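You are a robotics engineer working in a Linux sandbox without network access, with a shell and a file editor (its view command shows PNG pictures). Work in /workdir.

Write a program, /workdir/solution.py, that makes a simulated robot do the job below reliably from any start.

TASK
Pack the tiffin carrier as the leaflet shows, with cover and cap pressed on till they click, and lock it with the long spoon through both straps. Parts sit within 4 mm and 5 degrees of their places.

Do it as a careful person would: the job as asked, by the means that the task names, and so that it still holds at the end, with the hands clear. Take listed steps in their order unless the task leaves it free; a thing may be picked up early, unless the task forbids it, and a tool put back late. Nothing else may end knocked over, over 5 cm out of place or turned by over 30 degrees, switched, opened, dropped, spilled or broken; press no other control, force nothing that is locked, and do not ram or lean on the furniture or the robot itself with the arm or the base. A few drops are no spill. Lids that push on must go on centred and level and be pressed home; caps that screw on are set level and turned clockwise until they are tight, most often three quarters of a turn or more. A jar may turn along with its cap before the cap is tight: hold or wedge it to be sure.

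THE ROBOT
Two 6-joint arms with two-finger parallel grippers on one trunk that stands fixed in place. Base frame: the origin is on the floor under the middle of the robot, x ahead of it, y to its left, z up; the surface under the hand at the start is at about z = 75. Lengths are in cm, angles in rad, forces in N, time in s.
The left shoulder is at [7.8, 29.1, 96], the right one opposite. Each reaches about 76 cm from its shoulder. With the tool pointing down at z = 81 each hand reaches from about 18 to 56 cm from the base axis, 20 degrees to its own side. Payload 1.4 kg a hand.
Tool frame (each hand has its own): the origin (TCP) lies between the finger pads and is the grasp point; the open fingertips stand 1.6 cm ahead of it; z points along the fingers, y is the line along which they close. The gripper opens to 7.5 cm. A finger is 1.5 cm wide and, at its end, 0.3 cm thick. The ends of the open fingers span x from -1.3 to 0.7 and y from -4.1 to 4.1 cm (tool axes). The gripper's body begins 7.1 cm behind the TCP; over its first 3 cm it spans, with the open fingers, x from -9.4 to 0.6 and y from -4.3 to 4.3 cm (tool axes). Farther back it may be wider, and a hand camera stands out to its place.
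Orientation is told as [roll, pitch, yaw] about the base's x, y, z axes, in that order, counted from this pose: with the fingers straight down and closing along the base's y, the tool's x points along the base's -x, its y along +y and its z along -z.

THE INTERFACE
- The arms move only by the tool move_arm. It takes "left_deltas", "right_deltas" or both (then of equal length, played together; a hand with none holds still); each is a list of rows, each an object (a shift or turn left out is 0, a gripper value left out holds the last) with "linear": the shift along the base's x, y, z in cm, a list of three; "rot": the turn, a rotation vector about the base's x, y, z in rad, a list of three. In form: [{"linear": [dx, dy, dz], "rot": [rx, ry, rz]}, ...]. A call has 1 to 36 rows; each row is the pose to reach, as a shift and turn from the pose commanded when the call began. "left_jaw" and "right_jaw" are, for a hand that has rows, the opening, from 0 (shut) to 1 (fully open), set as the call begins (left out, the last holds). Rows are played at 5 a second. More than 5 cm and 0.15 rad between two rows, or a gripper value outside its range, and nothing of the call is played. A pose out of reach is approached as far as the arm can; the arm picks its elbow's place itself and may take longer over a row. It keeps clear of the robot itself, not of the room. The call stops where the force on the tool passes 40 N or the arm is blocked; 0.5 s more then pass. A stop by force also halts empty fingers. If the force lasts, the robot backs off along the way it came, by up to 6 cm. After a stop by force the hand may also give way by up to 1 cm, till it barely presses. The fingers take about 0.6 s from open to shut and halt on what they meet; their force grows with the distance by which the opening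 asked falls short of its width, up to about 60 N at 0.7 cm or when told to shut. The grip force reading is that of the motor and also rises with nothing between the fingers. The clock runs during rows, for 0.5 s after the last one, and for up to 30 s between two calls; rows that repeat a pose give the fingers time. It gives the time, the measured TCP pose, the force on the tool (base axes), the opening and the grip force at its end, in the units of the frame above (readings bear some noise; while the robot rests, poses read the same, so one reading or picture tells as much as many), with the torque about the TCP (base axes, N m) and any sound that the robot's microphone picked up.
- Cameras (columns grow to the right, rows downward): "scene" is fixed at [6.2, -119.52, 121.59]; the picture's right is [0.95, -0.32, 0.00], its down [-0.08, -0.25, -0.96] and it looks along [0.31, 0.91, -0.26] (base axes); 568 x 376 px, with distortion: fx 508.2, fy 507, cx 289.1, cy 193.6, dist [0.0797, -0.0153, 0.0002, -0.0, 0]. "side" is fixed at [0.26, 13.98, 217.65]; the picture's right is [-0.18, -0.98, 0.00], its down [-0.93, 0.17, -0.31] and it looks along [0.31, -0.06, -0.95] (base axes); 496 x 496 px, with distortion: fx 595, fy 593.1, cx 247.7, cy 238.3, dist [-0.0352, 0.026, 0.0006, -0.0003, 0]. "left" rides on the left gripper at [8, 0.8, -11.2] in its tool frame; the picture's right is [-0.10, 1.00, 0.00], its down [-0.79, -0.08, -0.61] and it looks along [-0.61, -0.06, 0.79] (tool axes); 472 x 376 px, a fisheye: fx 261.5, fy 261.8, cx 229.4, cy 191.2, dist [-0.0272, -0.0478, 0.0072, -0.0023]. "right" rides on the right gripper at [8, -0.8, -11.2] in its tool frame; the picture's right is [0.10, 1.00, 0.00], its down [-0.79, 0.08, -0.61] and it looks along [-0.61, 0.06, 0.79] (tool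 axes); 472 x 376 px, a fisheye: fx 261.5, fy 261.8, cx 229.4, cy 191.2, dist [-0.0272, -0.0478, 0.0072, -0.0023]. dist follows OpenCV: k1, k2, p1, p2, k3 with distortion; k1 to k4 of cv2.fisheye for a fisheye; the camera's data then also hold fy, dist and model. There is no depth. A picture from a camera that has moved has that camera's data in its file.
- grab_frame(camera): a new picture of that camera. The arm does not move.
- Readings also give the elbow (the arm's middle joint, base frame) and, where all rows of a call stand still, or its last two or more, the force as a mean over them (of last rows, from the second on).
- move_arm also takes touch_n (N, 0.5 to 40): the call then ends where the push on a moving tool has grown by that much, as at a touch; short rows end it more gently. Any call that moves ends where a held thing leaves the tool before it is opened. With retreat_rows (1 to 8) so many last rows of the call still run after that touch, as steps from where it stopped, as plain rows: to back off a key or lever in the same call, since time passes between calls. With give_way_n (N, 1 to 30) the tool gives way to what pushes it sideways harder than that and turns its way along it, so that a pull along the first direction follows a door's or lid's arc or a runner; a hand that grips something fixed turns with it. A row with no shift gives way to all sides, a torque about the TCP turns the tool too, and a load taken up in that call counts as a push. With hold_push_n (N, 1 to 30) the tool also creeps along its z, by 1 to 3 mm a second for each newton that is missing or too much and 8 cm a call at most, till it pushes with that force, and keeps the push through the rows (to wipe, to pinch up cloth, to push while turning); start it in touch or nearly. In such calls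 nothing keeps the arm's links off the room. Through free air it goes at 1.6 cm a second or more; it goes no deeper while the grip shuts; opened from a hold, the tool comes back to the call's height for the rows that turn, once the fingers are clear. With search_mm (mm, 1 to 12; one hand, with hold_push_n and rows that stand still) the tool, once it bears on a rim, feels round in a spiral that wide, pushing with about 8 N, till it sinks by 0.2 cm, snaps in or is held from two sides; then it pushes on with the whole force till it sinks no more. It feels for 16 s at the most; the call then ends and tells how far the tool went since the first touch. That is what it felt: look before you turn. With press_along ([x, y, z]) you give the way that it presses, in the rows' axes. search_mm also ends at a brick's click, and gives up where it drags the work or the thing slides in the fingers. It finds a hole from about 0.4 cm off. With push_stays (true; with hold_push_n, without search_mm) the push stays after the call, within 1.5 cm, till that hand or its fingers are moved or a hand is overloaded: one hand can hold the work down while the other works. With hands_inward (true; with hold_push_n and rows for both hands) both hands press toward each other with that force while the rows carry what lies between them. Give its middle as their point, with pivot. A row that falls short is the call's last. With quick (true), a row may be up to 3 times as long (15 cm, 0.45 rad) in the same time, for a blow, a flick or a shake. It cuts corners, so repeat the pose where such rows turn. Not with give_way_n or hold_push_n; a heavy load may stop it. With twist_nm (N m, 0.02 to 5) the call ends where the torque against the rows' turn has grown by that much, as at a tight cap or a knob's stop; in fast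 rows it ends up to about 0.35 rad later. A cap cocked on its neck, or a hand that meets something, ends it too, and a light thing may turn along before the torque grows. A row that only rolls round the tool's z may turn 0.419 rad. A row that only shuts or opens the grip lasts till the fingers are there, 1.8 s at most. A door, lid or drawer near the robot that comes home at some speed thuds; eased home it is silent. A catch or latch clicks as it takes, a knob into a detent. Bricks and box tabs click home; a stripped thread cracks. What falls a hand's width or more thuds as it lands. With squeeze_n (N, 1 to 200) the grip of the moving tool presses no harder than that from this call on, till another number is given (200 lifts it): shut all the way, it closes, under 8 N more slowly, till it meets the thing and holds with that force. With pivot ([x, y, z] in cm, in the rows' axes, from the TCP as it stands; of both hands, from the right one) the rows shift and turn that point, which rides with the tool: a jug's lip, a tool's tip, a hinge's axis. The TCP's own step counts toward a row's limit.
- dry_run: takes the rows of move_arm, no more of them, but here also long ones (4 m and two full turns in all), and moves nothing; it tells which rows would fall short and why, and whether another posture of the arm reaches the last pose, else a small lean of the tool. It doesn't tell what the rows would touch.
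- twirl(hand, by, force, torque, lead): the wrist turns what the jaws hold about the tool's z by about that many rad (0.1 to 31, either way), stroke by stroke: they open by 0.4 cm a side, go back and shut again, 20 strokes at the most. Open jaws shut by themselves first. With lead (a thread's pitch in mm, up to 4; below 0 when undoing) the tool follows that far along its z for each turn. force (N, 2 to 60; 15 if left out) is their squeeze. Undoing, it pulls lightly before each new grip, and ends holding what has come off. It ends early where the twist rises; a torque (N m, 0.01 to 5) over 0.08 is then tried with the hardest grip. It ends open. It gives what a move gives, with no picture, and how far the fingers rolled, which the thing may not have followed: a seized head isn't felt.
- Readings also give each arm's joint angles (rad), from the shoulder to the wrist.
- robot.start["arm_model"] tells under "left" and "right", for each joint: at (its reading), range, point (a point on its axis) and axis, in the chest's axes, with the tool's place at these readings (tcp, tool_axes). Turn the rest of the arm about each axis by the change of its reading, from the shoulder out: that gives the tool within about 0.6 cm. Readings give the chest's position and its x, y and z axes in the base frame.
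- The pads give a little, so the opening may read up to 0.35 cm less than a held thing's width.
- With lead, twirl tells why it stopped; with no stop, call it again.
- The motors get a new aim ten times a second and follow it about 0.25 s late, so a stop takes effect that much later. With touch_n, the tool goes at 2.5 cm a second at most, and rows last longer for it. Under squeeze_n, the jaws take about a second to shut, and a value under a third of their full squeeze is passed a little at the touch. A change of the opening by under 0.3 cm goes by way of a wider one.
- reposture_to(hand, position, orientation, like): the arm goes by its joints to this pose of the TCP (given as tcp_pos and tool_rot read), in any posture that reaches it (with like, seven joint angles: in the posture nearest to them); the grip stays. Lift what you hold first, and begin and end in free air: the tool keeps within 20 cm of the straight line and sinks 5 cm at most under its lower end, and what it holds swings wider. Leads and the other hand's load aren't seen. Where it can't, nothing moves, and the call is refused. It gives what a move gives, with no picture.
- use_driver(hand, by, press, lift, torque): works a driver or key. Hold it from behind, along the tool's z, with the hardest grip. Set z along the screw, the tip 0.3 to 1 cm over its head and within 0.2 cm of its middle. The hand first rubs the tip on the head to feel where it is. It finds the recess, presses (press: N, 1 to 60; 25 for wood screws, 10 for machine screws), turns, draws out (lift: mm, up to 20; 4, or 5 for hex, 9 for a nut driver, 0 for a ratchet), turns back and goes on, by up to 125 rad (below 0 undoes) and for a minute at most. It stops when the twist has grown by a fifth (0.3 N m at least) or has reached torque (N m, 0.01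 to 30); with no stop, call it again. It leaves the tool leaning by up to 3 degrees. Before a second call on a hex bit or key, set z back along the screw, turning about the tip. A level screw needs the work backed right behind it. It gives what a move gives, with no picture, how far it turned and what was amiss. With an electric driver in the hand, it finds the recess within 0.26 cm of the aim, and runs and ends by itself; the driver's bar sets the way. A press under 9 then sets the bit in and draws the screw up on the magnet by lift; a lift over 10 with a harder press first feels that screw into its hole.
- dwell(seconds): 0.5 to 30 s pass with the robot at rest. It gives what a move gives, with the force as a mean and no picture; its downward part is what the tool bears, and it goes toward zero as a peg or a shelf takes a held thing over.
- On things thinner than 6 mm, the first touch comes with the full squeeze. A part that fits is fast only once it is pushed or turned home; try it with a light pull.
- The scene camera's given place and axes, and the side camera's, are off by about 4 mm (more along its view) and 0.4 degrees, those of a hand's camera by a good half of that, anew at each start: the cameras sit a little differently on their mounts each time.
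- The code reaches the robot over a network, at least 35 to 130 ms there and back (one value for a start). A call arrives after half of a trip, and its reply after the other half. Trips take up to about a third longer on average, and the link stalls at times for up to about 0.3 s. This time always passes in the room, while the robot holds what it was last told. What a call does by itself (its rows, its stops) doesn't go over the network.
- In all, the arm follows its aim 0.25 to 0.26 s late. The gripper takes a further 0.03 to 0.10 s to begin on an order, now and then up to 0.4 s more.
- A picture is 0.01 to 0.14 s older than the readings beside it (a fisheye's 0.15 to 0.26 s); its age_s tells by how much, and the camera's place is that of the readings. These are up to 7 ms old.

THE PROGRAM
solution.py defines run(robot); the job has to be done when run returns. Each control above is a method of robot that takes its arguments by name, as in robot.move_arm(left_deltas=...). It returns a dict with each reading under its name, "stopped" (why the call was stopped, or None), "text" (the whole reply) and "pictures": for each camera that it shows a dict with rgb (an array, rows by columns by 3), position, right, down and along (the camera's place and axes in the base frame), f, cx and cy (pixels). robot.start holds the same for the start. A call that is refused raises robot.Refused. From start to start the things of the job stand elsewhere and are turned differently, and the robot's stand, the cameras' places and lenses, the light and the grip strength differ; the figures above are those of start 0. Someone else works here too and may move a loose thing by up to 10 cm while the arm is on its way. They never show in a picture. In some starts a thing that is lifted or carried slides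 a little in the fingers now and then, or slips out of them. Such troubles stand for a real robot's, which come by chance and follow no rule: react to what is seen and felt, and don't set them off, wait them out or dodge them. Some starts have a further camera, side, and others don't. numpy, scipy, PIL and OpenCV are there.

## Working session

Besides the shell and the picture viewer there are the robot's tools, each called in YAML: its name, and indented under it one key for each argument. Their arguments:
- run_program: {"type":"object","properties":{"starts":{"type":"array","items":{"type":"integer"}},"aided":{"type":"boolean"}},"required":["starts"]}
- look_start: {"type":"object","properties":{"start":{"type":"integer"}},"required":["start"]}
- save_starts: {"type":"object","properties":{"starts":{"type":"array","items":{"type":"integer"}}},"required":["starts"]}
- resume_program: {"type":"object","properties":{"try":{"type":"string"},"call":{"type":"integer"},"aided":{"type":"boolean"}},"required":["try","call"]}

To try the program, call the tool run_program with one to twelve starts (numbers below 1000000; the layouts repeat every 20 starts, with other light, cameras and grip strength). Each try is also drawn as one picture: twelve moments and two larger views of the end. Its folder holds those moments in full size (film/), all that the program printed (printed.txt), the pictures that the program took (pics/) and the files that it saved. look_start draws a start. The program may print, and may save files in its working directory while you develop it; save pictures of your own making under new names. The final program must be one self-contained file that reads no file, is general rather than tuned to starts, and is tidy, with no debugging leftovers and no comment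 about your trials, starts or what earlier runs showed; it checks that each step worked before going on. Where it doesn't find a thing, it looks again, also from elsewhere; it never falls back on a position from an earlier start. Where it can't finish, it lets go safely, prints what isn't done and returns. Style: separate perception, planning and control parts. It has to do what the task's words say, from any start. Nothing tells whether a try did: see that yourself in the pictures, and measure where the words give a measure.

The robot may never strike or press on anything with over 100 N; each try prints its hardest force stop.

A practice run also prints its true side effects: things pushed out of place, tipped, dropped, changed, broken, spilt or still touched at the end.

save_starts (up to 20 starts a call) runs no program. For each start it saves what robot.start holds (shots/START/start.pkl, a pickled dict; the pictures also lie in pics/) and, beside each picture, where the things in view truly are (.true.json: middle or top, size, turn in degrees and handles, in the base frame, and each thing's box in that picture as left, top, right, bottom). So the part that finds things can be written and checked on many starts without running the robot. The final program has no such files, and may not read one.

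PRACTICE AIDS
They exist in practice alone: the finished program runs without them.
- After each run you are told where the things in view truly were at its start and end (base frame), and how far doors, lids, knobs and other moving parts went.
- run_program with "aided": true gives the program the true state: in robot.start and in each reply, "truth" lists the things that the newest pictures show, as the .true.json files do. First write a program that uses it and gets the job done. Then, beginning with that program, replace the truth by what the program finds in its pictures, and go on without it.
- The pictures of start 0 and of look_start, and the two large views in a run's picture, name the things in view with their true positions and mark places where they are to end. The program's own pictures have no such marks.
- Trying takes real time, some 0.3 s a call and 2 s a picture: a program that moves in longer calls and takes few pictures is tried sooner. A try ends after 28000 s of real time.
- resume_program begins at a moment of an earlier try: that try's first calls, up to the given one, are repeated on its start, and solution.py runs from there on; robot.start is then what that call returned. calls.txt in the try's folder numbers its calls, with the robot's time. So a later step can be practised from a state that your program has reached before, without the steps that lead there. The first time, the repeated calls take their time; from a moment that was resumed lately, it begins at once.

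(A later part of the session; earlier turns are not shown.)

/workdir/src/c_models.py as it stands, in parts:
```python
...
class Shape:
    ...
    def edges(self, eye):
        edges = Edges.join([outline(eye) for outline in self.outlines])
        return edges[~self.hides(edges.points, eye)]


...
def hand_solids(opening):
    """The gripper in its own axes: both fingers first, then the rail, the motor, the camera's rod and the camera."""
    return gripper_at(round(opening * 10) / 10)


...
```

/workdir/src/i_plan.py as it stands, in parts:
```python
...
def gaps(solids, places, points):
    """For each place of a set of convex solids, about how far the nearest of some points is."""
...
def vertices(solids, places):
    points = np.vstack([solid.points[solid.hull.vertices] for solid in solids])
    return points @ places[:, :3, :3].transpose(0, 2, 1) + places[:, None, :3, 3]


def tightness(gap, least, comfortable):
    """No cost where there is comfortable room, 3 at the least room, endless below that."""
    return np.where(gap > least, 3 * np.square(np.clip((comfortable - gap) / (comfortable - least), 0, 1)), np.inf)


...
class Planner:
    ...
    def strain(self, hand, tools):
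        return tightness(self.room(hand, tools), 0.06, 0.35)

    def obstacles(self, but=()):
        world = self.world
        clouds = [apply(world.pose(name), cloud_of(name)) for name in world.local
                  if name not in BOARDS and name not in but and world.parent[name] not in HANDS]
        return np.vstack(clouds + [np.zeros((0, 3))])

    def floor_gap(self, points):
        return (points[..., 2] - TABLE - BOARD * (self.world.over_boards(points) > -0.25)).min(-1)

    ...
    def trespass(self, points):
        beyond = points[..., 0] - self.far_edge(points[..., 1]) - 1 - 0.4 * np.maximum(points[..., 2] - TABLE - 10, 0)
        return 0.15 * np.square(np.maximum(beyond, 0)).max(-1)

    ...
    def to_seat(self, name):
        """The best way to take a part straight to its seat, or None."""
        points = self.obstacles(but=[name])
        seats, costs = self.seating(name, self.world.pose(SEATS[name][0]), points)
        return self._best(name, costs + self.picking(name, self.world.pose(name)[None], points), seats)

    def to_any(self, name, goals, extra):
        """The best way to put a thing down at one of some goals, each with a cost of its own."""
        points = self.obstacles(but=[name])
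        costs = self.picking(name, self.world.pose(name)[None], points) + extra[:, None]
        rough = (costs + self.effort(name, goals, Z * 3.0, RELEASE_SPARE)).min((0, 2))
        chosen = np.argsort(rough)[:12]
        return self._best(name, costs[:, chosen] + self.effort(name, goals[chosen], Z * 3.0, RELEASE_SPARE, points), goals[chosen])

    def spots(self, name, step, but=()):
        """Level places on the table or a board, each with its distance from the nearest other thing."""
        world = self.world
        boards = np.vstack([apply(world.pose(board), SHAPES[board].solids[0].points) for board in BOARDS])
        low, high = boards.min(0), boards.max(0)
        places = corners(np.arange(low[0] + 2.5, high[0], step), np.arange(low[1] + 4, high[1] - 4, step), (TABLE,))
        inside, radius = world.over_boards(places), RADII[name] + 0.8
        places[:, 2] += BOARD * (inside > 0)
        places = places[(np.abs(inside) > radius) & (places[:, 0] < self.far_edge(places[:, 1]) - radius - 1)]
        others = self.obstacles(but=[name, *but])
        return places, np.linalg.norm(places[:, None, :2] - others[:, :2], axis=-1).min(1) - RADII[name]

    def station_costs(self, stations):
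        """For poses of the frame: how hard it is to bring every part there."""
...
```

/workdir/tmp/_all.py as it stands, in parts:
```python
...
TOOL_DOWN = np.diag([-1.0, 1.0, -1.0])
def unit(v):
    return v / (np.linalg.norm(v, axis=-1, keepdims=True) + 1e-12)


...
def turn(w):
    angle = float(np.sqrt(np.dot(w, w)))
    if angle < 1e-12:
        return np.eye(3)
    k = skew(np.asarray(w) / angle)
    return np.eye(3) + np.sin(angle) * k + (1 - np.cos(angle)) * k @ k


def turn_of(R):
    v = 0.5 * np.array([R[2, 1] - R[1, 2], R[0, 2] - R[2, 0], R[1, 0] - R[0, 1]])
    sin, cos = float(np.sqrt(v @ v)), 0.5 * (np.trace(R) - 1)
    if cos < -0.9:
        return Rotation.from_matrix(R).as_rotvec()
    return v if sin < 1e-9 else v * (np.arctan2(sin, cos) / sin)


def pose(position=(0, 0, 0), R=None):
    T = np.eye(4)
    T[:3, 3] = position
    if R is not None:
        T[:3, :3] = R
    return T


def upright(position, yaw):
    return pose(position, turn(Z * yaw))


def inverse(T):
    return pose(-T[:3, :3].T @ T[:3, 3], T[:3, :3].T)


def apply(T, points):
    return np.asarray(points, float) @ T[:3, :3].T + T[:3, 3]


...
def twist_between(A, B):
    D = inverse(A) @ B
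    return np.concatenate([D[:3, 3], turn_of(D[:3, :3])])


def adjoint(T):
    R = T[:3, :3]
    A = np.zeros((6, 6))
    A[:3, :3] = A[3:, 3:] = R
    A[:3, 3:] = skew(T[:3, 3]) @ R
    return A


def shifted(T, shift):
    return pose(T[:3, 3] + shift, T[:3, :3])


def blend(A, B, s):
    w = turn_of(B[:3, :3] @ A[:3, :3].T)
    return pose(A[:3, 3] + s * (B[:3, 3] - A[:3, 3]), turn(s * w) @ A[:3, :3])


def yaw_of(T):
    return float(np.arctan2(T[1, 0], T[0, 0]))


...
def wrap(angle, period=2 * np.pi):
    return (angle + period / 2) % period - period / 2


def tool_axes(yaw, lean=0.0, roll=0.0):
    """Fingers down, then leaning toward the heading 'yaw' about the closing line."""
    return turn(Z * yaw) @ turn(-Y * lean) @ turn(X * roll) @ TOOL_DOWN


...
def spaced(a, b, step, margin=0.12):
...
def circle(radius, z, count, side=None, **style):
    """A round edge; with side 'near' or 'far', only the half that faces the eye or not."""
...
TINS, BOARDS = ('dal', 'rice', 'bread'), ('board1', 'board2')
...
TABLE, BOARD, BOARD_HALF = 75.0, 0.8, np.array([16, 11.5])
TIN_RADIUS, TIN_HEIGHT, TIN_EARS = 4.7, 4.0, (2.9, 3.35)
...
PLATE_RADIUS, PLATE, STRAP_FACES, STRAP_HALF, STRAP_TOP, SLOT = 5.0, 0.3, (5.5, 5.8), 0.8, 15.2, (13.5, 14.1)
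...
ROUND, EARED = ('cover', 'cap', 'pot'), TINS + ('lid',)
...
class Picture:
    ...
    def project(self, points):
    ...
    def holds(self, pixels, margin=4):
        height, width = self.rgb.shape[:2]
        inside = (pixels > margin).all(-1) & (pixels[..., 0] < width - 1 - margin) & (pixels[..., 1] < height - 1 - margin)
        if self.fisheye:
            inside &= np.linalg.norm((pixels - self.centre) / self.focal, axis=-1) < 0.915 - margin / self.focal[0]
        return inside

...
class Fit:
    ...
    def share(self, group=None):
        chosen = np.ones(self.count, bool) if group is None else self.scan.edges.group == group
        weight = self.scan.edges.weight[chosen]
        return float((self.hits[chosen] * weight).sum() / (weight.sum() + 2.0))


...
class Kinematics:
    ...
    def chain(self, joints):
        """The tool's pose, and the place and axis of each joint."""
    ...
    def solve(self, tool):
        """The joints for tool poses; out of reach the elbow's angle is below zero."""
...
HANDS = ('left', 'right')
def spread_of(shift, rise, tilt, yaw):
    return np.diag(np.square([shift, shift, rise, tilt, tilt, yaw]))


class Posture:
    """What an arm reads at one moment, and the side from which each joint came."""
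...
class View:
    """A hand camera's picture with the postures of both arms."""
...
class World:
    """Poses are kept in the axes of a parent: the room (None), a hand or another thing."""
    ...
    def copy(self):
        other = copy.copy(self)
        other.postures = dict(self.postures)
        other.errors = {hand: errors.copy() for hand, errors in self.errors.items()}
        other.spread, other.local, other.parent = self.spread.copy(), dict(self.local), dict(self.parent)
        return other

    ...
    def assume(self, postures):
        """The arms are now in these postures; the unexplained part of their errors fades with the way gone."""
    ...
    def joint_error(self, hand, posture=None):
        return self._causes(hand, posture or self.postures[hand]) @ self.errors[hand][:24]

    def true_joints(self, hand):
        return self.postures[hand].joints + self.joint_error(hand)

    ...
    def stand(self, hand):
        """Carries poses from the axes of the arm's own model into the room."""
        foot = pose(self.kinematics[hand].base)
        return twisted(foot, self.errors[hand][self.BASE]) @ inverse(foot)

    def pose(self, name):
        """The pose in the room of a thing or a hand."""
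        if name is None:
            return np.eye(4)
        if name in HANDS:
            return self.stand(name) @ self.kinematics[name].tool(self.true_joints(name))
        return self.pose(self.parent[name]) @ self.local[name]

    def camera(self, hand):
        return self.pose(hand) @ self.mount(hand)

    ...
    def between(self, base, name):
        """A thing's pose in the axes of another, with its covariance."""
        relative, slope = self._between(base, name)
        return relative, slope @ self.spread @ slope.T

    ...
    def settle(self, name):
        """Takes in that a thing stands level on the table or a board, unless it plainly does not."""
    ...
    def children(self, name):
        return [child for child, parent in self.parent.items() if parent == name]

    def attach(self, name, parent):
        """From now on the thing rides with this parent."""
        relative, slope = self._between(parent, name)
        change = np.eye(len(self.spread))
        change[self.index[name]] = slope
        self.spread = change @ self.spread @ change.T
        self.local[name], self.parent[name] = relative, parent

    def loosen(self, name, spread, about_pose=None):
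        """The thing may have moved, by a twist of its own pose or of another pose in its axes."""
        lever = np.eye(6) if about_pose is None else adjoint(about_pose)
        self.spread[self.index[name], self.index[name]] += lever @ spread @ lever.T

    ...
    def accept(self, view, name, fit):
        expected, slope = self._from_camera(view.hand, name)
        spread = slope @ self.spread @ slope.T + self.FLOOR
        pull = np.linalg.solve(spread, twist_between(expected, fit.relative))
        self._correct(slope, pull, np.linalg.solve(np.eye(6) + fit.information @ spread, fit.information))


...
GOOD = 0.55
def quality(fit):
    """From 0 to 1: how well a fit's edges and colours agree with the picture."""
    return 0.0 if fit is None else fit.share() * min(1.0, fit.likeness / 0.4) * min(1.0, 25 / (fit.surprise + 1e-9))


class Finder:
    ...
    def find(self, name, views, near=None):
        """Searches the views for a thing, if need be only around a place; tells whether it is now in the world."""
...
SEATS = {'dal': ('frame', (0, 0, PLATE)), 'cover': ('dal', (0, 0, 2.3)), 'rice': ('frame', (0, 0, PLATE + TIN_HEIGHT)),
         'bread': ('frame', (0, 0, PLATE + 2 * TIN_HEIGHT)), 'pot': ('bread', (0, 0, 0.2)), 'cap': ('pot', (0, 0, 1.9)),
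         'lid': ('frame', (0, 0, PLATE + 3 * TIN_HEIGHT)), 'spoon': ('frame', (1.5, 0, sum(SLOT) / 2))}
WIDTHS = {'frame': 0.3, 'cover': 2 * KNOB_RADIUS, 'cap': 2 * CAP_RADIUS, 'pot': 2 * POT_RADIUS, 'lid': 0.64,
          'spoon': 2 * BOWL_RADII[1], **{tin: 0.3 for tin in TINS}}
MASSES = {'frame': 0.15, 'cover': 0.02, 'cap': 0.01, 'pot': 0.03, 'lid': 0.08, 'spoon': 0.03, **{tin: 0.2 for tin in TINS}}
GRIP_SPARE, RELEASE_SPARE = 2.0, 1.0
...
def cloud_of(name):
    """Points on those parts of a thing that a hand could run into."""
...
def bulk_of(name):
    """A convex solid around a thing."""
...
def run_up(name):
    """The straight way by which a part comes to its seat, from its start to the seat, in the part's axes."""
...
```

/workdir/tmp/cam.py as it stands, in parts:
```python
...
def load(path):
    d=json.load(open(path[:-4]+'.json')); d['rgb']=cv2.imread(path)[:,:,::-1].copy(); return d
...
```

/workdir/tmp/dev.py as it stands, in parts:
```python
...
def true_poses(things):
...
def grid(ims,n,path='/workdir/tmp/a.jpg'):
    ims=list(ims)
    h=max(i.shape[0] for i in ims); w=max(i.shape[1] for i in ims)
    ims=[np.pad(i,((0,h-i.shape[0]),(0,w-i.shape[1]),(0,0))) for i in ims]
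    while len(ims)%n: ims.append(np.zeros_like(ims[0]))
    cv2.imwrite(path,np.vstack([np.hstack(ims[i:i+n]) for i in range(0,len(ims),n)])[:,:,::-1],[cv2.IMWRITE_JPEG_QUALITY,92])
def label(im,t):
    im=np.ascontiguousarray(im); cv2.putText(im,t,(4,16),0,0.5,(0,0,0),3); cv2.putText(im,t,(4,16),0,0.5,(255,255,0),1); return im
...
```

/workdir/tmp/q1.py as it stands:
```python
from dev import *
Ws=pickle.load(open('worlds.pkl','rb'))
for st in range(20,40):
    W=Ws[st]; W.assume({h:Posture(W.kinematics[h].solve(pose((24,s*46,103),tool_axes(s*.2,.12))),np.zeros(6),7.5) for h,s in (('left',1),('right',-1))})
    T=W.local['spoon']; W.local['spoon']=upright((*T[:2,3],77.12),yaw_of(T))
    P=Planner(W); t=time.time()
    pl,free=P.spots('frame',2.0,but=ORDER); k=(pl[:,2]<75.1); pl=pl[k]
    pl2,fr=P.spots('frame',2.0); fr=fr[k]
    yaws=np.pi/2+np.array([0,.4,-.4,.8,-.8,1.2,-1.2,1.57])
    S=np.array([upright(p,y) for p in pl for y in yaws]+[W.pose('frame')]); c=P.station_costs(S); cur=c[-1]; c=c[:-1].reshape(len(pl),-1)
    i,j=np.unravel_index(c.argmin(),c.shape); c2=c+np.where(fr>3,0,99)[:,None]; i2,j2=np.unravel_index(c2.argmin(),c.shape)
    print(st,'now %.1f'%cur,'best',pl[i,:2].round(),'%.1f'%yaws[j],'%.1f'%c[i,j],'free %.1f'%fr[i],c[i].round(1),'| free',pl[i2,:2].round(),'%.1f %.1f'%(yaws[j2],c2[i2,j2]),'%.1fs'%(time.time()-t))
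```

```bash
cd /workdir && export OMP_NUM_THREADS=1 OPENBLAS_NUM_THREADS=1 && sed -i 's/axis=-1).min(1) - RADII\[name\]/axis=-1).min(1, initial=50) - RADII[name]/' src/i_plan.py && cd tmp && python3 q1.py
```

```text
20 now 9.2 best [30.  2.] 1.6 2.0 free -4.4 [2.  2.4 2.5 4.7 3.4 4.1 2.1 2.2] | free [46. -2.] 2.8 3.1 0.9s
21 now 5.8 best [37. -2.] 1.6 3.0 free 3.8 [3.  3.7 3.3 6.9 5.5 3.4 3.4 3. ] | free [37. -2.] 1.6 3.0 0.8s
22 now 17.7 best [36.  3.] 1.6 5.9 free -4.2 [5.9 6.  6.4 7.8 8.7 7.2 6.  6. ] | free [52. -1.] 2.8 12.6 1.0s
23 now 2.8 best [27. -3.] 1.6 2.3 free -0.6 [2.3 3.3 2.4 4.8 2.4 4.9 2.4 2.4] | free [39. -1.] 3.1 2.4 1.0s
24 now 14.0 best [32. -5.] 3.1 7.7 free 7.2 [ 7.7  9.4  7.7 11.8  8.8  9.2  8.   7.7] | free [32. -5.] 3.1 7.7 0.8s
25 now 18.2 best [35.  1.] 1.6 5.6 free -5.0 [5.6 5.6 5.8 8.6 8.  9.  5.7 5.6] | free [53. -3.] 1.6 10.8 0.9s
26 now 5.6 best [27.  4.] 1.6 2.9 free -3.3 [2.9 2.9 3.2 4.5 3.  7.1 3.  3.1] | free [43. -6.] 2.8 3.6 0.9s
27 now 14.8 best [ 32. -12.] 1.6 4.4 free -4.7 [4.4 5.6 4.7 7.2 5.6 6.6 5.5 5.5] | free [ 46. -12.] 1.2 7.5 0.7s
28 now 12.2 best [ 36. -10.] 1.6 5.1 free 3.9 [5.1 5.8 5.2 7.6 5.8 7.2 5.6 5.5] | free [ 36. -10.] 1.6 5.1 1.0s
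29 now 48.5 best [ 42. -12.] 1.2 10.4 free 3.8 [11.  10.8 10.4 10.8 11.1 10.8 11.5 11. ] | free [ 42. -12.] 1.2 10.4 0.8s
30 now 18.9 best [ 42. -11.] 1.2 10.3 free 0.5 [11.5 11.2 10.3 12.2 11.6 12.3 10.8 12.8] | free [ 42. -15.] 0.8 13.9 0.8s
31 now 6.1 best [26.  2.] 1.6 2.4 free -4.0 [2.4 2.7 2.4 4.2 2.8 5.5 2.5 3.1] | free [40.  2.] 3.1 2.6 0.8s
32 now 51.3 best [35.  2.] 1.6 8.1 free -1.5 [ 8.1  8.4  8.5 10.4 10.5 11.9  8.2  8.1] | free [35.  2.] 1.6 107.1 1.2s
33 now 5.9 best [32. -2.] 1.6 3.0 free 6.9 [3.  3.3 3.2 5.8 4.4 3.4 3.1 3. ] | free [32. -2.] 1.6 3.0 0.8s
34 now 15.1 best [31. -7.] 1.6 4.1 free -1.5 [4.1 4.2 4.1 5.8 4.7 6.6 4.3 4.6] | free [ 45. -15.] 3.1 10.6 1.0s
35 now 17.7 best [35. -8.] 1.6 4.3 free -4.4 [4.3 5.1 4.4 6.6 5.1 4.8 4.7 4.5] | free [45. -6.] 2.8 6.4 0.8s
36 now 5.9 best [40. -2.] 3.1 4.1 free 2.3 [4.2 4.6 4.6 8.9 7.  5.6 4.7 4.1] | free [40. -4.] 3.1 4.3 0.8s
37 now 6.6 best [37. -1.] 3.1 3.0 free -1.5 [3.  3.6 3.3 6.8 5.9 5.1 3.4 3. ] | free [47.  3.] 1.6 4.5 0.8s
38 now 14.0 best [31. -8.] 1.6 3.2 free -4.8 [3.2 4.2 3.3 6.3 4.3 4.  3.7 3.6] | free [ 45. -12.] 2.4 6.9 1.0s
39 now 4.7 best [27. -1.] 1.6 2.2 free 1.2 [2.2 2.7 2.3 4.6 2.3 5.8 2.2 2.8] | free [27.  1.] 0.4 2.2 0.8s
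```

```bash
cd /workdir && cat runs/010_start20/solution.py | sed -n 1,40p; cat runs/010_start20/calls.txt | head -5; cat runs/010_start20/printed.txt | head -20
```

```text
import sys; sys.path.insert(0,'/workdir/tmp')
from dev import *
VIEWS=[(24,46,103,0.2,0.12),(36,38,102,0.0,0.5),(26,20,103,0.1,0.1),(35,10,102,-0.15,0.5),(27,6,102,-0.6,0.15)]
def run(robot):
    arms={h:Arm(robot,h) for h in ('left','right')}; log=[]
    def go(h,v):
        s=1 if h=='left' else -1; a=arms[h]
        q=a.kinematics.solve(pose((v[0],s*v[1],v[2]),tool_axes(s*v[3],v[4])))
        n=int(np.abs(q-a.joints).max()/0.06)+3; u=np.arange(1,n+1)/n; u=u*u*(3-2*u)
        r=a.follow(a.joints+u[:,None]*(q-a.joints))
        print(h,'room %.2f'%a.kinematics.room(q),np.round((a.joints-q)*1e3,1),r['stopped'])
        return r
    def look(h):
        a=arms[h]; p=robot.grab_frame(camera=h)['pictures'][h]
        log.append((h,p,a.joints.copy(),a.side.copy(),a.opening,arms['left' if h=='right' else 'right'].joints.copy()))
    go('right',VIEWS[0])
    for v in VIEWS: go('left',v); look('left')
    go('left',VIEWS[0])
    for v in VIEWS: go('right',v); look('right')
    pickle.dump(({k:v for k,v in robot.start.items()},log),open('log.pkl','wb'))
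1 6.2 s move_arm
2 10.9 s move_arm
3 11.0 s grab_frame
4 13.9 s move_arm
5 14.1 s grab_frame
right room 0.11 [ 0.1 -5.9  6.6  2.9 -0.3  0.9] None
left room 0.11 [ 2.2 -6.1  5.9  3.2 -0.6  7.3] None
left room 0.56 [ 2.1  2.1 -5.4  5.   2.3 -4.1] None
left room 0.09 [ 1.8  6.5  4.8 -7.3  5.1  5.5] None
left room 0.53 [-7.2  0.2 -3.5  1.9 -3.9 -8.6] None
left room 0.17 [ 0.5  1.9 -6.1  5.4 -5.2 -2.5] None
left room 0.11 [-1.7  1.   4.6  1.3  2.5  3.6] None
right room 0.11 [-3.   4.8 -0.7 -0.4 -0.6 -2.2] None
right room 0.56 [-1.2 -4.4  0.6 -0.2 -0.7  1.2] None
right room 0.09 [ 0.1 11.7 -5.2  1.1  1.4 -0.5] None
right room 0.53 [-0.1  2.4 -6.2  6.5 -1.4  0.5] None
right room 0.17 [ 0.8 -8.3 10.9 -7.5  1.  -1.3] None
```

```bash
cd /workdir && export OMP_NUM_THREADS=1 OPENBLAS_NUM_THREADS=1 && cat >> src/i_plan.py <<'E'

    def arm_points(self, hand):
        """Points on a hand, on what it holds and on its forearm."""
        world = self.world
        tool, joints, _ = world.kinematics[hand].chain(world.true_joints(hand))
        links = [spaced(a, b, 3) + side for a, b in zip(joints[2:4], joints[3:5]) for side in 4 * np.vstack([np.eye(3), -np.eye(3)])]
        held = [apply(world.pose(name), cloud_of(name)) for name in world.children(hand)]
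        return np.vstack([vertices(hand_solids(world.postures[hand].opening), world.pose(hand)[None])[0], *links, *held])

    def clearance(self, hand, tools, opening, points):
        """The least room, at each pose, around a hand and what it holds."""
        solids = hand_solids(opening)
        unrolled = np.array([tool @ upright((-4.4, 0, 0), -roll) @ pose(4.4 * X) for tool, roll in zip(tools, self.joints(hand, tools)[:, 5])])
        room = [gaps(solids, tools, points), gaps([self.WRIST], unrolled, points), self.floor_gap(vertices(solids, tools))]
        for name in self.world.children(hand):
            places = tools @ self.world.local[name]
            room += [gaps([bulk_of(name)], places, points), self.floor_gap(vertices([bulk_of(name)], places))]
        return np.min(room, 0)

    def route(self, hand, target, opening):
        """Tool poses from here to a target: up, round the arm's foot and down, as low as the things allow."""
        start, foot = self.world.pose(hand), self.world.kinematics[hand].base
        points = np.vstack([self.obstacles(), self.arm_points(other_hand(hand))])
        (a0, r0, z0, yaw0, tilt0), (a1, r1, z1, yaw1, tilt1) = polar(start, foot), polar(target, foot)
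        retilt, best, least = turn_of(tilt0.T @ tilt1), None, np.inf
        ends = np.minimum(self.clearance(hand, np.array([start, target]), opening, points), 1.0)
        rise = 0.25 if self.world.children(hand) else 0.05
        options = {(max(h, z0), min(r, r0), max(h, z1), min(r, r1)) for h in (0, 85, 88, 91, 94, 97, 100) for r in (99, 44, 36, 28)}
        for cost, (h0, near0, h1, near1) in sorted((rise * (o[0] + o[2]) - 0.05 * (o[1] + o[3]), o) for o in options):
            if cost >= least:
                break
            keys = np.array([[a0, r0, z0, 0], [a0, near0, h0, 0], [a1, near1, h1, 1], [a1, r1, z1, 1]])
            steps = rounded(keys, (40, 1, 1, 1 + 12 * abs(yaw1 - yaw0) + 20 * np.linalg.norm(retilt)))
            tools = np.array([pose((foot[0] + r * np.cos(a), foot[1] + r * np.sin(a), z),
                                   turn(Z * (a + yaw0 + s * (yaw1 - yaw0))) @ tilt0 @ turn(s * retilt)) for a, r, z, s in steps])
            room = self.room(hand, tools)
            if room.min() < min(0.03, room[0] - 0.01, room[-1] - 0.01):
                continue
            along = np.linspace(0, 1, len(tools))
            gap = self.clearance(hand, tools, opening, points)
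            wanted = np.minimum(ends[0] + 0.25 * along * len(tools), ends[1] + 0.25 * along[::-1] * len(tools))
            if (gap < np.minimum(wanted, 1.0) - 0.3).any():
                continue
            cost += 0.6 * np.square(np.maximum(np.minimum(wanted, 3.0) - gap, 0)).sum()
            cost += self.trespass(vertices(hand_solids(opening)[4:], tools)).mean()
            if cost < least:
                best, least = tools, cost
        return best

    def viewpoints(self, hand, point, distance, count=1):
        """Tool poses, from different sides, from which the camera sees a point clear of the fingers."""
        world, foot = self.world, self.world.kinematics[hand].base
        outward = np.arctan2(*(point - foot)[1::-1])
        tools, costs = [], []
        for yaw, lean, farther in itertools.product(np.linspace(-1.5, 1.5, 11), (0.1, 0.3, 0.5, 0.7), (0, 5, 10, 16)):
            R = tool_axes(outward + yaw, lean)
            tools.append(pose(point - R @ (world.mounts[hand][:3, 3] + (distance + farther) * unit(np.array([-0.27, 0, 1]))), R))
            costs.append(0.2 * abs(yaw) + 0.2 * farther + lean)
        tools, chosen = np.array(tools), []
        points = np.vstack([self.obstacles(), self.arm_points(other_hand(hand))])
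        costs = costs + self.strain(hand, tools) + tightness(self.clearance(hand, tools, world.postures[hand].opening, points), 2, 4)
        costs += 0.2 * np.maximum(24 - np.linalg.norm(tools[:, :2, 3] - foot[:2], axis=1), 0)
        while len(chosen) < count and np.isfinite(costs.min()):
            chosen.append(tools[np.argmin(costs)])
            costs[np.abs(tools[:, :3, 1] @ chosen[-1][:3, 1]) > 0.8] = np.inf
        return chosen


def other_hand(hand):
    return HANDS[hand == HANDS[0]]


def polar(tool, foot):
    """Bearing, distance and height from the arm's foot, the heading beyond that bearing, and the tilt that is left."""
    x, y = tool[:2, 3] - foot[:2]
    bearing, heading = np.arctan2(y, x), np.arctan2(-tool[0, 1], tool[1, 1])
    return bearing, np.hypot(x, y), tool[2, 3], wrap(heading - bearing), turn(-Z * heading) @ tool[:3, :3]


def rounded(keys, scales):
    """Steps of about a centimetre through key points, with the corners rounded."""
    lengths = np.append(0, np.cumsum(np.linalg.norm(np.diff(keys, axis=0) * scales, axis=1) + 1e-6))
    at = np.linspace(0, lengths[-1], int(lengths[-1]) + 3)
    steps = np.stack([np.interp(at, lengths, column) for column in keys.T], -1)
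    for _ in range(3):
        steps[1:-1] = (steps[:-2] + steps[1:-1] + steps[2:]) / 3
    return steps
E
cat > src/k_arm.py <<'E'


# ======================================================================================
# Control 1: an arm that follows joint paths in spite of its friction.
# ======================================================================================

class Friction:
    """A moving joint stops short of its command by a load's share plus a drag against its way."""
    SCATTER = np.array([2.0, 2.8, 3.2, 3.0, 3.0, 2.5]) * 1e-3

    def __init__(self):
        self.terms = np.array([[0, 0, 0, 0, 0, 0], [5, 13, 11, 8.5, 7, 7.5]]).T * 1e-3
        self.spread = np.tile(np.diag([3e-3, 2.5e-3]) ** 2, (6, 1, 1))

    def lag(self, side):
        return self.terms[:, 0] + side * self.terms[:, 1]

    def doubt(self, load, drag=0.0):
        self.spread[:, 0, 0] += np.square(load)
        self.spread[:, 1, 1] += np.square(drag)

    def learn(self, lag, side, moved):
        for j in np.flatnonzero(moved):
            row = np.array([1.0, side[j]])
            variance = row @ self.spread[j] @ row + self.SCATTER[j] ** 2
            gain = self.spread[j] @ row / variance
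            self.terms[j] += gain * np.clip(lag[j] - row @ self.terms[j], -3 * np.sqrt(variance), 3 * np.sqrt(variance))
            self.spread[j] -= np.outer(gain, row @ self.spread[j])


class Arm:
    MOST_ROWS, FULL_OPENING, STILL = 36, 7.5, 0.002
    LOAD_SAG = np.array([1, 9, 7, 4, 4, 1]) * 1e-3

    def __init__(self, robot, hand):
        self.robot, self.hand = robot, hand
        self.kinematics = Kinematics(robot.start, hand)
        self.friction = Friction()
        self.side, self.load, self.astray = np.zeros(6), 0.0, False
        self.read(robot.start)
        self.command = self.joints.copy()

    def read(self, reply):
        def value(name):
            return reply[self.hand + '_' + name]
        self.reading = value('tcp_pos'), value('tool_rot'), value('joint angles')
        axes = Rotation.from_euler('xyz', value('tool_rot')).as_matrix() @ TOOL_DOWN
        self.joints = self.kinematics.solve(pose(value('tcp_pos'), axes))
        self.opening, self.force = float(value('opening')), np.array(value('force'), float)

    def posture(self):
        return Posture(self.joints, self.side, self.opening, self.load)

    def send(self, commands, opening=None, **options):
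        """Plays joint commands, one a row; returns why it stopped early, or None."""
        start = self.kinematics.tool(self.command)
        options[self.hand + '_deltas'] = [
            {'linear': (T[:3, 3] - start[:3, 3]).tolist(), 'rot': turn_of(T[:3, :3] @ start[:3, :3].T).tolist()}
            for T in self.kinematics.tool(np.array(commands))]
        if opening is not None:
            options[self.hand + '_jaw'] = float(np.clip(opening / self.FULL_OPENING, 0, 1))
        reply = self.robot.move_arm(**options)
        self.read(reply)
        self.command, self.text = np.array(commands[-1]), reply['text']
        if reply.get('stopped'):
            self.command, self.astray = self.joints + self.friction.lag(0), True
            self.friction.doubt(self.LOAD_SAG + 0.006)
        return reply.get('stopped')

    def follow(self, path, play, free=True, **options):
        """Leads each joint by its lag and its play, so that the links follow the path. In free air the lags are learnt."""
        before, farthest = self.joints, self.joints + play * self.side
        command, commands, run = self.command.copy(), [], np.zeros(6)
        for links in path:
            step = links - farthest
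            moving = (np.abs(step) > self.STILL) | ((step * self.side > 0) & (run > 0))
            run = np.where(moving, np.where(step * self.side > 0, run, 0) + np.abs(step), run)
            self.side = np.where(moving, np.sign(step), self.side)
            farthest = np.where(moving, links, farthest)
            command = np.where(moving, links - play * self.side + self.friction.lag(self.side), command)
            commands.append(command)
        stopped = self.send(commands + [command], **options)
        travel = min(1.0, float(np.linalg.norm(self.joints - before)))
        self.friction.doubt(2.5e-3 * np.sqrt(travel) + 2e-4, 1e-3 * np.sqrt(travel))
        if free and not stopped:
            self.friction.learn(self.command - self.joints, self.side, run > 0.007)
        return stopped

    def grip(self, opening, rows=4, **options):
        return self.send([self.command] * rows, opening, **options)

    def bear(self, load):
        self.friction.doubt(self.LOAD_SAG * abs(load - self.load) / 0.2)
        self.load = load

    def recall(self):
        """After a stop the commanded pose is unknown; this sets it to where the arm is."""
        position, orientation, like = self.reading
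        self.command, self.astray = self.joints.copy(), False
        self.read(self.robot.reposture_to(hand=self.hand, position=position, orientation=orientation, like=like))
        self.friction.terms[:, 0] = 0
        self.friction.doubt(self.LOAD_SAG * self.load / 0.2)
E
cat > src/l_rig.py <<'E'


# ======================================================================================
# Control 2: moving the hands to true poses in the room, and looking.
# ======================================================================================

class Trouble(Exception):
    """A step did not go as planned and has to be taken up afresh."""


class Rig:
    SUBSETS = [list(joints) for count in (1, 2, 3, 4, 6) for joints in itertools.combinations(range(6), count)]

    def __init__(self, robot):
        self.robot = robot
        self.arms = {hand: Arm(robot, hand) for hand in HANDS}
        mounts = {hand: inverse(arm.kinematics.tool(arm.joints)) @ Picture(hand, robot.start['pictures'][hand]).given
                  for hand, arm in self.arms.items()}
        self.world = World({hand: arm.kinematics for hand, arm in self.arms.items()}, mounts, self.postures())
        self.planner = Planner(self.world)

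    def postures(self):
        return {hand: arm.posture() for hand, arm in self.arms.items()}

    def sync(self):
        self.world.assume(self.postures())

    def look(self, hand):
        picture = Picture(hand, self.robot.grab_frame(camera=hand)['pictures'][hand])
        arm = self.arms[hand]
        arm.joints = arm.kinematics.solve(picture.given @ inverse(self.world.mounts[hand]))
        self.sync()
        return View(picture, self.postures())

    def _links(self, hand, tools):
        """The joint angles, with their play but without the other errors, that bring the tool to true poses."""
        world, arm = self.world, self.arms[hand]
        joints = self.planner.joints(hand, tools)
        first, last = (world.joint_error(hand, Posture(at, np.zeros(6), 0, arm.load)) for at in (arm.joints, joints[-1]))
        return joints - first - np.linspace(0, 1, len(joints))[:, None] * (last - first)

    def _follow(self, hand, links, **options):
        stopped = self.arms[hand].follow(links, self.world.errors[hand][World.PLAY], **options)
        self.sync()
        return stopped

    def play(self, hand, tools, speed, **options):
        """Moves through poses, the first of them the present one, at a speed in cm a row; returns why it stopped, or None."""
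        links = self._links(hand, tools)
        effort = np.maximum(np.linalg.norm(np.diff(tools[:, :3, 3], axis=0), axis=1), 40 * np.linalg.norm(np.diff(links, axis=0), axis=1))
        way = np.append(0, np.cumsum(effort + 1e-9))
        parts = int(way[-1] / speed / 28) + 1
        rows = int(way[-1] / speed / parts) + 4
        pace = np.minimum(np.minimum(np.arange(rows) + 1, np.arange(rows)[::-1] + 1), 4)
        for part in range(parts):
            at = (part + np.cumsum(pace) / pace.sum()) * way[-1] / parts
            stopped = self._follow(hand, np.stack([np.interp(at, way, column) for column in links.T], -1), **options)
            if stopped:
                return stopped
        return None

    def line(self, hand, target, speed=1.5, **options):
        start = self.world.pose(hand)
        return self.play(hand, np.array([blend(start, target, s) for s in np.linspace(0, 1, 12)]), speed, **options)

    def travel(self, hand, target, opening=None):
        arm = self.arms[hand]
        if arm.astray:
            arm.recall()
            self.sync()
        tools = self.planner.route(hand, target, max(arm.opening, opening or 0))
        if tools is None:
            raise Trouble('no clear way for the %s hand' % hand)
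        stopped = self.play(hand, tools, 2.2 if arm.load else 3.2, opening=opening)
        if stopped:
            raise Trouble(stopped)

    def grip(self, hand, opening, **options):
        stopped = self.arms[hand].grip(opening, **options)
        self.sync()
        return stopped

    def offset(self, hand, target, focus):
        """The twist, at a pose that rides with the tool, that is still missing to a target."""
        return twist_between(self.world.pose(hand) @ focus, target @ focus)

    def trim(self, hand, target, focus, tolerances, onward, tries=6):
        """Sticking joints can't creep: backs off those that matter and brings them up again, from the side that suits the way onward."""
        arm, world = self.arms[hand], self.world
        for attempt in range(tries + 1):
            miss = self.offset(hand, target, focus) / tolerances
            jacobian = arm.kinematics.jacobian(arm.joints)
            coming = np.linalg.solve(jacobian, np.append(world.pose(hand)[:3, :3].T @ onward, np.zeros(3)))
            slopes = adjoint(inverse(focus)) @ jacobian / np.array(tolerances)[:, None]
            best, steps = miss @ miss, None
            if best < 1 or attempt == tries:
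                break
            for subset in self.SUBSETS:
                part = slopes[:, subset]
                step = np.linalg.solve(part.T @ part + np.eye(len(subset)) / 0.05 ** 2, part.T @ miss)
                cost = np.square(miss - part @ step).sum() + 0.3 * np.square(part * Friction.SCATTER[subset]).sum()
                if cost < best:
                    best, steps = cost, np.zeros(6)
                    steps[subset] = step
            if steps is None:
                break
            sides = np.where(np.abs(coming) > 0.004, np.sign(coming), np.where(np.abs(steps) > 0.009, np.sign(steps), arm.side + (arm.side == 0)))
            goal = arm.joints + world.errors[hand][World.PLAY] * arm.side + steps
            back = np.where(steps == 0, 0, np.where(steps * sides > 0.009, steps, 0.011 * sides))
            stopped = self._follow(hand, [goal - share * back for share in (1, 1, 0.6, 0.3, 0)])
            if stopped:
                raise Trouble(stopped)
        return float(np.linalg.norm(miss))
E
cat > src/m_job.py <<'E'


# ======================================================================================
# The job.
# ======================================================================================

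SURVEY = [(24, 46, 103, 0.2, 0.12), (36, 38, 102, 0.0, 0.5), (26, 20, 103, 0.1, 0.1), (35, 10, 102, -0.15, 0.5), (27, 6, 102, -0.6, 0.15)]
SEARCH_ORDER = BOARDS + ('lid', 'cap', 'dal', 'rice', 'bread', 'cover', 'pot', 'frame', 'spoon')


def survey_pose(hand, x, y, z, yaw, lean):
    side = 1 if hand == 'left' else -1
    return pose((x, side * y, z), tool_axes(side * yaw, lean))


class Job:
    def __init__(self, robot):
        self.rig = Rig(robot)
        self.world, self.planner, self.finder = self.rig.world, self.rig.planner, Finder(self.rig.world)

    def sweep(self, hand, target):
        """Moves high above everything, before the things are known."""
        start, end = (self.planner.joints(hand, tool) for tool in (self.world.pose(hand), target))
        tools = self.world.stand(hand) @ self.world.kinematics[hand].tool(np.linspace(start, end, 12))
        self.rig.play(hand, tools, 3.2)

    def survey(self):
        views = []
        self.sweep('right', survey_pose('right', *SURVEY[0]))
        for hand, stops in (('left', SURVEY[::-1]), ('right', SURVEY)):
            for stop in stops:
                self.sweep(hand, survey_pose(hand, *stop))
                views.append(self.rig.look(hand))
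        for name in SEARCH_ORDER:
            if not self.finder.find(name, views):
                raise Trouble('the %s was not found' % name)

    def park(self, hand):
        target = survey_pose(hand, *SURVEY[0])
        if np.linalg.norm((self.world.pose(hand) - target)[:3, 3]) > 5:
            self.rig.travel(hand, target)

    def observe(self, view, names):
        world, qualities = self.world, {}
        for name in names:
            fit = world.fit(view, name)
            qualities[name] = None if fit is None else quality(fit)
            if fit is not None and qualities[name] > GOOD:
                world.accept(view, name, fit)
        return qualities

    def glance(self, hand, *names):
        view = self.rig.look(hand)
        rest = [name for name in self.world.local if name not in names and self.world.parent[name] is None]
        return view, self.observe(view, list(names) + rest)

    def confirm(self, hand, name):
        self.world.loosen(name, spread_of(0.1, 0.02, 0.003, 0.001 if name in ROUND else 0.02))
        view, qualities = self.glance(hand, name)
        if (qualities[name] or 0) < GOOD:
            self.finder.find(name, [view], self.world.pose(name)[:3, 3])
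            raise Trouble('the %s is not where it was' % name)

    def pick(self, transfer):
        rig, world, name, hand, grip = self.rig, self.world, transfer.name, transfer.hand, transfer.grip
        self.park(other_hand(hand))
        depth = cloud_of(name)[:, 2].max() - apply(grip, (0.7, 0, 1.6))[2]
        rig.travel(hand, shifted(world.pose(name) @ grip, Z * max(Planner.HOVER, depth + 2)), WIDTHS[name] + GRIP_SPARE)
        self.confirm(hand, name)
        rig.line(hand, shifted(world.pose(name) @ grip, Z * (depth + 0.9)))
        self.confirm(hand, name)
        rig.trim(hand, shifted(world.pose(name) @ grip, Z * (depth + 0.9)), np.eye(4), (0.15, 0.1, 0.3, 0.03, 0.03, 0.02), -Z)
        rig.line(hand, shifted(world.pose(name) @ grip, Z * 0.9), 0.8)
        rig.line(hand, world.pose(name) @ grip, 0.5)
        print('  pick', name, rig.offset(hand, world.pose(name) @ grip, np.eye(4)))
        rig.grip(hand, 0)
        print('  opening', rig.arms[hand].opening)
        world.attach(name, hand)
        world.loosen(name, spread_of(0.15, 0.1, 0.04, 0.001 if name in ROUND else 0.04), grip)
        rig.arms[hand].bear(MASSES[name])
        rig.line(hand, shifted(world.pose(hand), Z * (1.2 if name == 'frame' else 3.0)), 0.8)
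        view, qualities = self.glance(hand, name)
        print('  held', qualities[name], twist_between(inverse(grip), world.local[name]))
        if (qualities[name] or 0) < GOOD:
            raise Trouble('the %s is not in the hand' % name)

    def tool_for(self, name, place):
        return place @ inverse(self.world.local[name])

    def release(self, hand, name, parent, rise):
        rig, world = self.rig, self.world
        world.attach(name, parent)
        rig.grip(hand, WIDTHS[name] + RELEASE_SPARE)
        rig.arms[hand].bear(0.0)
        world.loosen(name, spread_of(0.1, 0.15, 0.03, 0.001 if name in ROUND else 0.02))
        rig.line(hand, shifted(world.pose(hand), Z * rise))

    def set_down(self, transfer):
        rig, world, name, hand = self.rig, self.world, transfer.name, transfer.hand
        rig.travel(hand, self.tool_for(name, shifted(transfer.goal, Z * 1.5)))
        self.glance(hand, name)
        rig.line(hand, self.tool_for(name, shifted(transfer.goal, Z * -0.3)), 0.5, free=False)
        self.release(hand, name, None, Planner.HOVER)
        print('  set', self.glance(hand, name)[1][name])
        world.settle(name)

    def move_frame(self):
        world, planner = self.world, self.planner
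        places, free = planner.spots('frame', 2.0)
        places = places[(places[:, 2] < TABLE + 0.1) & (free > 3)]
        stations = np.array([upright(place, yaw) for place in places for yaw in np.arange(8) * np.pi / 8] + [world.pose('frame')])
        costs = planner.station_costs(stations)
        both = np.concatenate([stations[:-1], stations[:-1] @ upright((0, 0, 0), np.pi)])
        transfer = planner.to_any('frame', both, np.tile(costs[:-1], 2))
        print('frame', costs[-1], transfer.cost, transfer.hand, transfer.goal[:3, 3], yaw_of(transfer.goal))
        if transfer.cost + 1 < costs[-1] or FORCE:
            self.pick(transfer)
            self.set_down(transfer)

    def seat(self, transfer):
        rig, world, name, hand = self.rig, self.world, transfer.name, transfer.hand
        base = SEATS[name][0]
        seat = inverse(world.pose(base)) @ transfer.goal
        way = run_up(name)

        def aim(distance):
            return self.tool_for(name, world.pose(base) @ seat @ pose(unit(way) * distance))

        def state(what):
            relative, spread = world.between(base, name)
            print('  ', what, twist_between(seat, relative) * [1, 1, 1, 100, 100, 100], np.sqrt(np.diag(spread)) * [1, 1, 1, 100, 100, 100], rig.arms[hand].force)
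        rig.travel(hand, aim(np.linalg.norm(way)))
        self.glance(hand, name, 'frame')
        state('above')
        gate = STRAP_TOP - TIN_EARS[0] - SEATS[name][1][2] + 0.9
        rig.line(hand, aim(gate), 0.8)
        for _ in range(2):
            self.glance(hand, name, 'frame')
            state('gate')
            rig.trim(hand, aim(gate), world.local[name] @ pose(Z * 3), (0.05, 0.1, 0.3, 0.03, 0.02, 0.015), -Z)
            state('trimmed')
        for distance in list(np.arange(gate - 2.0, 1.0, -3.0)) + [0.6]:
            rig.line(hand, aim(distance), 0.6)
            self.glance(hand, name, 'frame')
            state('at %.1f' % distance)
        rig.line(hand, aim(-0.4), 0.4, free=False)
        state('down')
        self.release(hand, name, base, np.linalg.norm(way))
        self.glance(hand, name, 'frame')
        state('released')


FORCE = True
E
cat > tmp/harness.py <<'E'
from dev import *
import dev, traceback
class Spy:
    def __init__(s,robot,base=0):
        s.r=robot; s.n=base; s.start=robot.start; s.Refused=robot.Refused; s.truth={}; s.log=open('calls.log','a'); s.pics=0
    def __getattr__(s,k):
        f=getattr(s.r,k)
        def g(**kw):
            s.n+=1; r=f(**kw)
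            if r.get('truth'):
                tr=r['truth']; s.things=tr['things'] if isinstance(tr,dict) else tr; s.truth=true_poses(s.things)
            if k=='grab_frame': s.pics+=1
            else:
                h='left' if 'left_deltas' in kw or kw.get('hand')=='left' else 'right'
                snd=[l for l in r['text'].split('\n') if 'sound' in l.lower() or 'click' in l.lower() or 'thud' in l.lower()]
                print(s.n,k,h,len(kw.get(h+'_deltas',[])),{a:b for a,b in kw.items() if 'deltas' not in a and b is not None},r[h+'_tcp_pos'],r[h+'_force'],r[h+'_opening'],r['stopped'] or '',snd or '',file=s.log,flush=True)
            s.last=r
            return r
        return g
    def __reduce__(s): return (dict,())
SPY=None; FITS=[]
_fit=World.fit; _obs=Job.observe
def observe(self,view,names):
    fits={}
    def rec(w,v,n):
        f=_fit(w,v,n); fits[n]=f; return f
    World.fit=rec
    try: q=_obs(self,view,names)
    finally: World.fit=_fit
    W=self.world; s=''
    for n,f in fits.items():
        if f is not None: s+=' %s %.2f/%.2f/%d/%.0f'%(n,f.share(),f.likeness,f.count,f.surprise)
    print(SPY.n,'look',view.hand,s,file=SPY.log,flush=True)
    os.makedirs('dbg',exist_ok=True)
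    pickle.dump((view.hand,view.picture.data,{n:(f.relative,f.scan.edges.points,f.hits) for n,f in fits.items() if f is not None},{n:W.pose(n) for n in list(W.local)+list(HANDS)},W.camera(view.hand),getattr(SPY,'things',None),view.postures),open('dbg/%03d.pkl'%SPY.n,'wb'))
    return q
Job.observe=observe
_pi=Picture.__init__
def pinit(self,camera,data): _pi(self,camera,data); self.data=data
Picture.__init__=pinit
def checkpoint(job,**extra):
    os.makedirs('ck',exist_ok=True); pickle.dump((job,extra),open('ck/%03d.pkl'%SPY.n,'wb')); print('[ck %d]'%SPY.n)
def begin(robot,resume=None):
    global SPY
    if resume is None:
        SPY=Spy(robot); return Job(SPY),{}
    run,n=resume; SPY=Spy(robot,n)
    job,extra=pickle.load(open('/workdir/runs/%s/ck/%03d.pkl'%(run,n),'rb')); job.rig.robot=SPY
    for a in job.rig.arms.values(): a.robot=SPY
    return job,extra
def spy(): return SPY
E
cat > tmp/show.py <<'E'
from dev import *
run=sys.argv[1]; ims=[]; k=float(os.environ.get('K',1.3)); cols=int(os.environ.get('C',3))
fs=sorted(glob.glob(f'/workdir/runs/{run}/dbg/*.pkl'))
if len(sys.argv)>2: fs=[f for f in fs if int(f[-7:-4]) in map(int,sys.argv[2:])]
for f in fs:
    h,data,fits,poses,C,things,po=pickle.load(open(f,'rb')); pic=Picture(h,data)
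    im=cv2.resize(np.clip(pic.raw*1.15,0,255).astype(np.uint8),None,fx=k,fy=k,interpolation=cv2.INTER_CUBIC)
    if not os.environ.get('RAW'):
      for n,(rel,pts,hits) in fits.items():
        for p,hh in zip(pic.project(apply(rel,pts)),hits): cv2.circle(im,tuple(int(v) for v in np.rint(((p+.5)*k-.5)*8)),6,(0,255,0) if hh>0.5 else (255,0,0),-1,cv2.LINE_AA,3)
    ims.append(label(im[::-1,::-1],f[-7:-4]+' '+h))
grid(ims,min(cols,len(ims)))
E
cat > solution.py <<'E'
import sys; sys.path.insert(0,'/workdir/tmp')
from harness import *
def run(robot):
    job,_=begin(robot)
    job.survey(); checkpoint(job)
    job.move_frame(); checkpoint(job)
    t=job.planner.to_seat('dal'); print(t.hand,t.cost)
    job.pick(t); checkpoint(job,t=t)
    job.seat(t); checkpoint(job)
E
cd tmp && cat > q2.py <<'E'
from dev import *
Ws=pickle.load(open('worlds.pkl','rb'))
W=Ws[23]; W.assume({h:Posture(W.kinematics[h].solve(pose((24,s*46,103),tool_axes(s*.2,.12))),np.zeros(6),7.5) for h,s in (('left',1),('right',-1))})
P=Planner(W); t0=time.time(); t=P.to_seat('dal'); print(t.hand,t.cost,time.time()-t0)
t0=time.time(); r=P.route(t.hand,shifted(W.pose('dal')@t.grip,Z*6),7.5); print(r[::6,:3,3],time.time()-t0)
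t0=time.time(); print(P.viewpoints('left',W.pose('pot')[:3,3],25,2),time.time()-t0)
E
python3 q2.py
```

```text
left 1.0718427975475788 0.05943942070007324
[[ 24.11  45.43 102.81]
 [ 26.71  43.55 100.86]
 [ 29.12  41.25  98.91]
 [ 31.27  38.55  96.97]
 [ 33.08  35.48  95.02]
 [ 34.52  32.09  93.07]
 [ 35.51  28.42  91.13]
 [ 36.02  24.54  89.18]
 [ 36.    20.51  87.23]] 0.010007858276367188
[array([[-0.99,  0.07,  0.1 , 24.92],
       [ 0.07,  1.  , -0.01, 27.96],
       [-0.1 ,  0.  , -1.  , 88.69],
       [ 0.  ,  0.  ,  0.  ,  1.  ]]), array([[-0.67, -0.74,  0.07, 25.48],
       [-0.74,  0.67,  0.07, 28.29],
       [-0.1 ,  0.  , -1.  , 88.69],
       [ 0.  ,  0.  ,  0.  ,  1.  ]])] 0.021003007888793945
```

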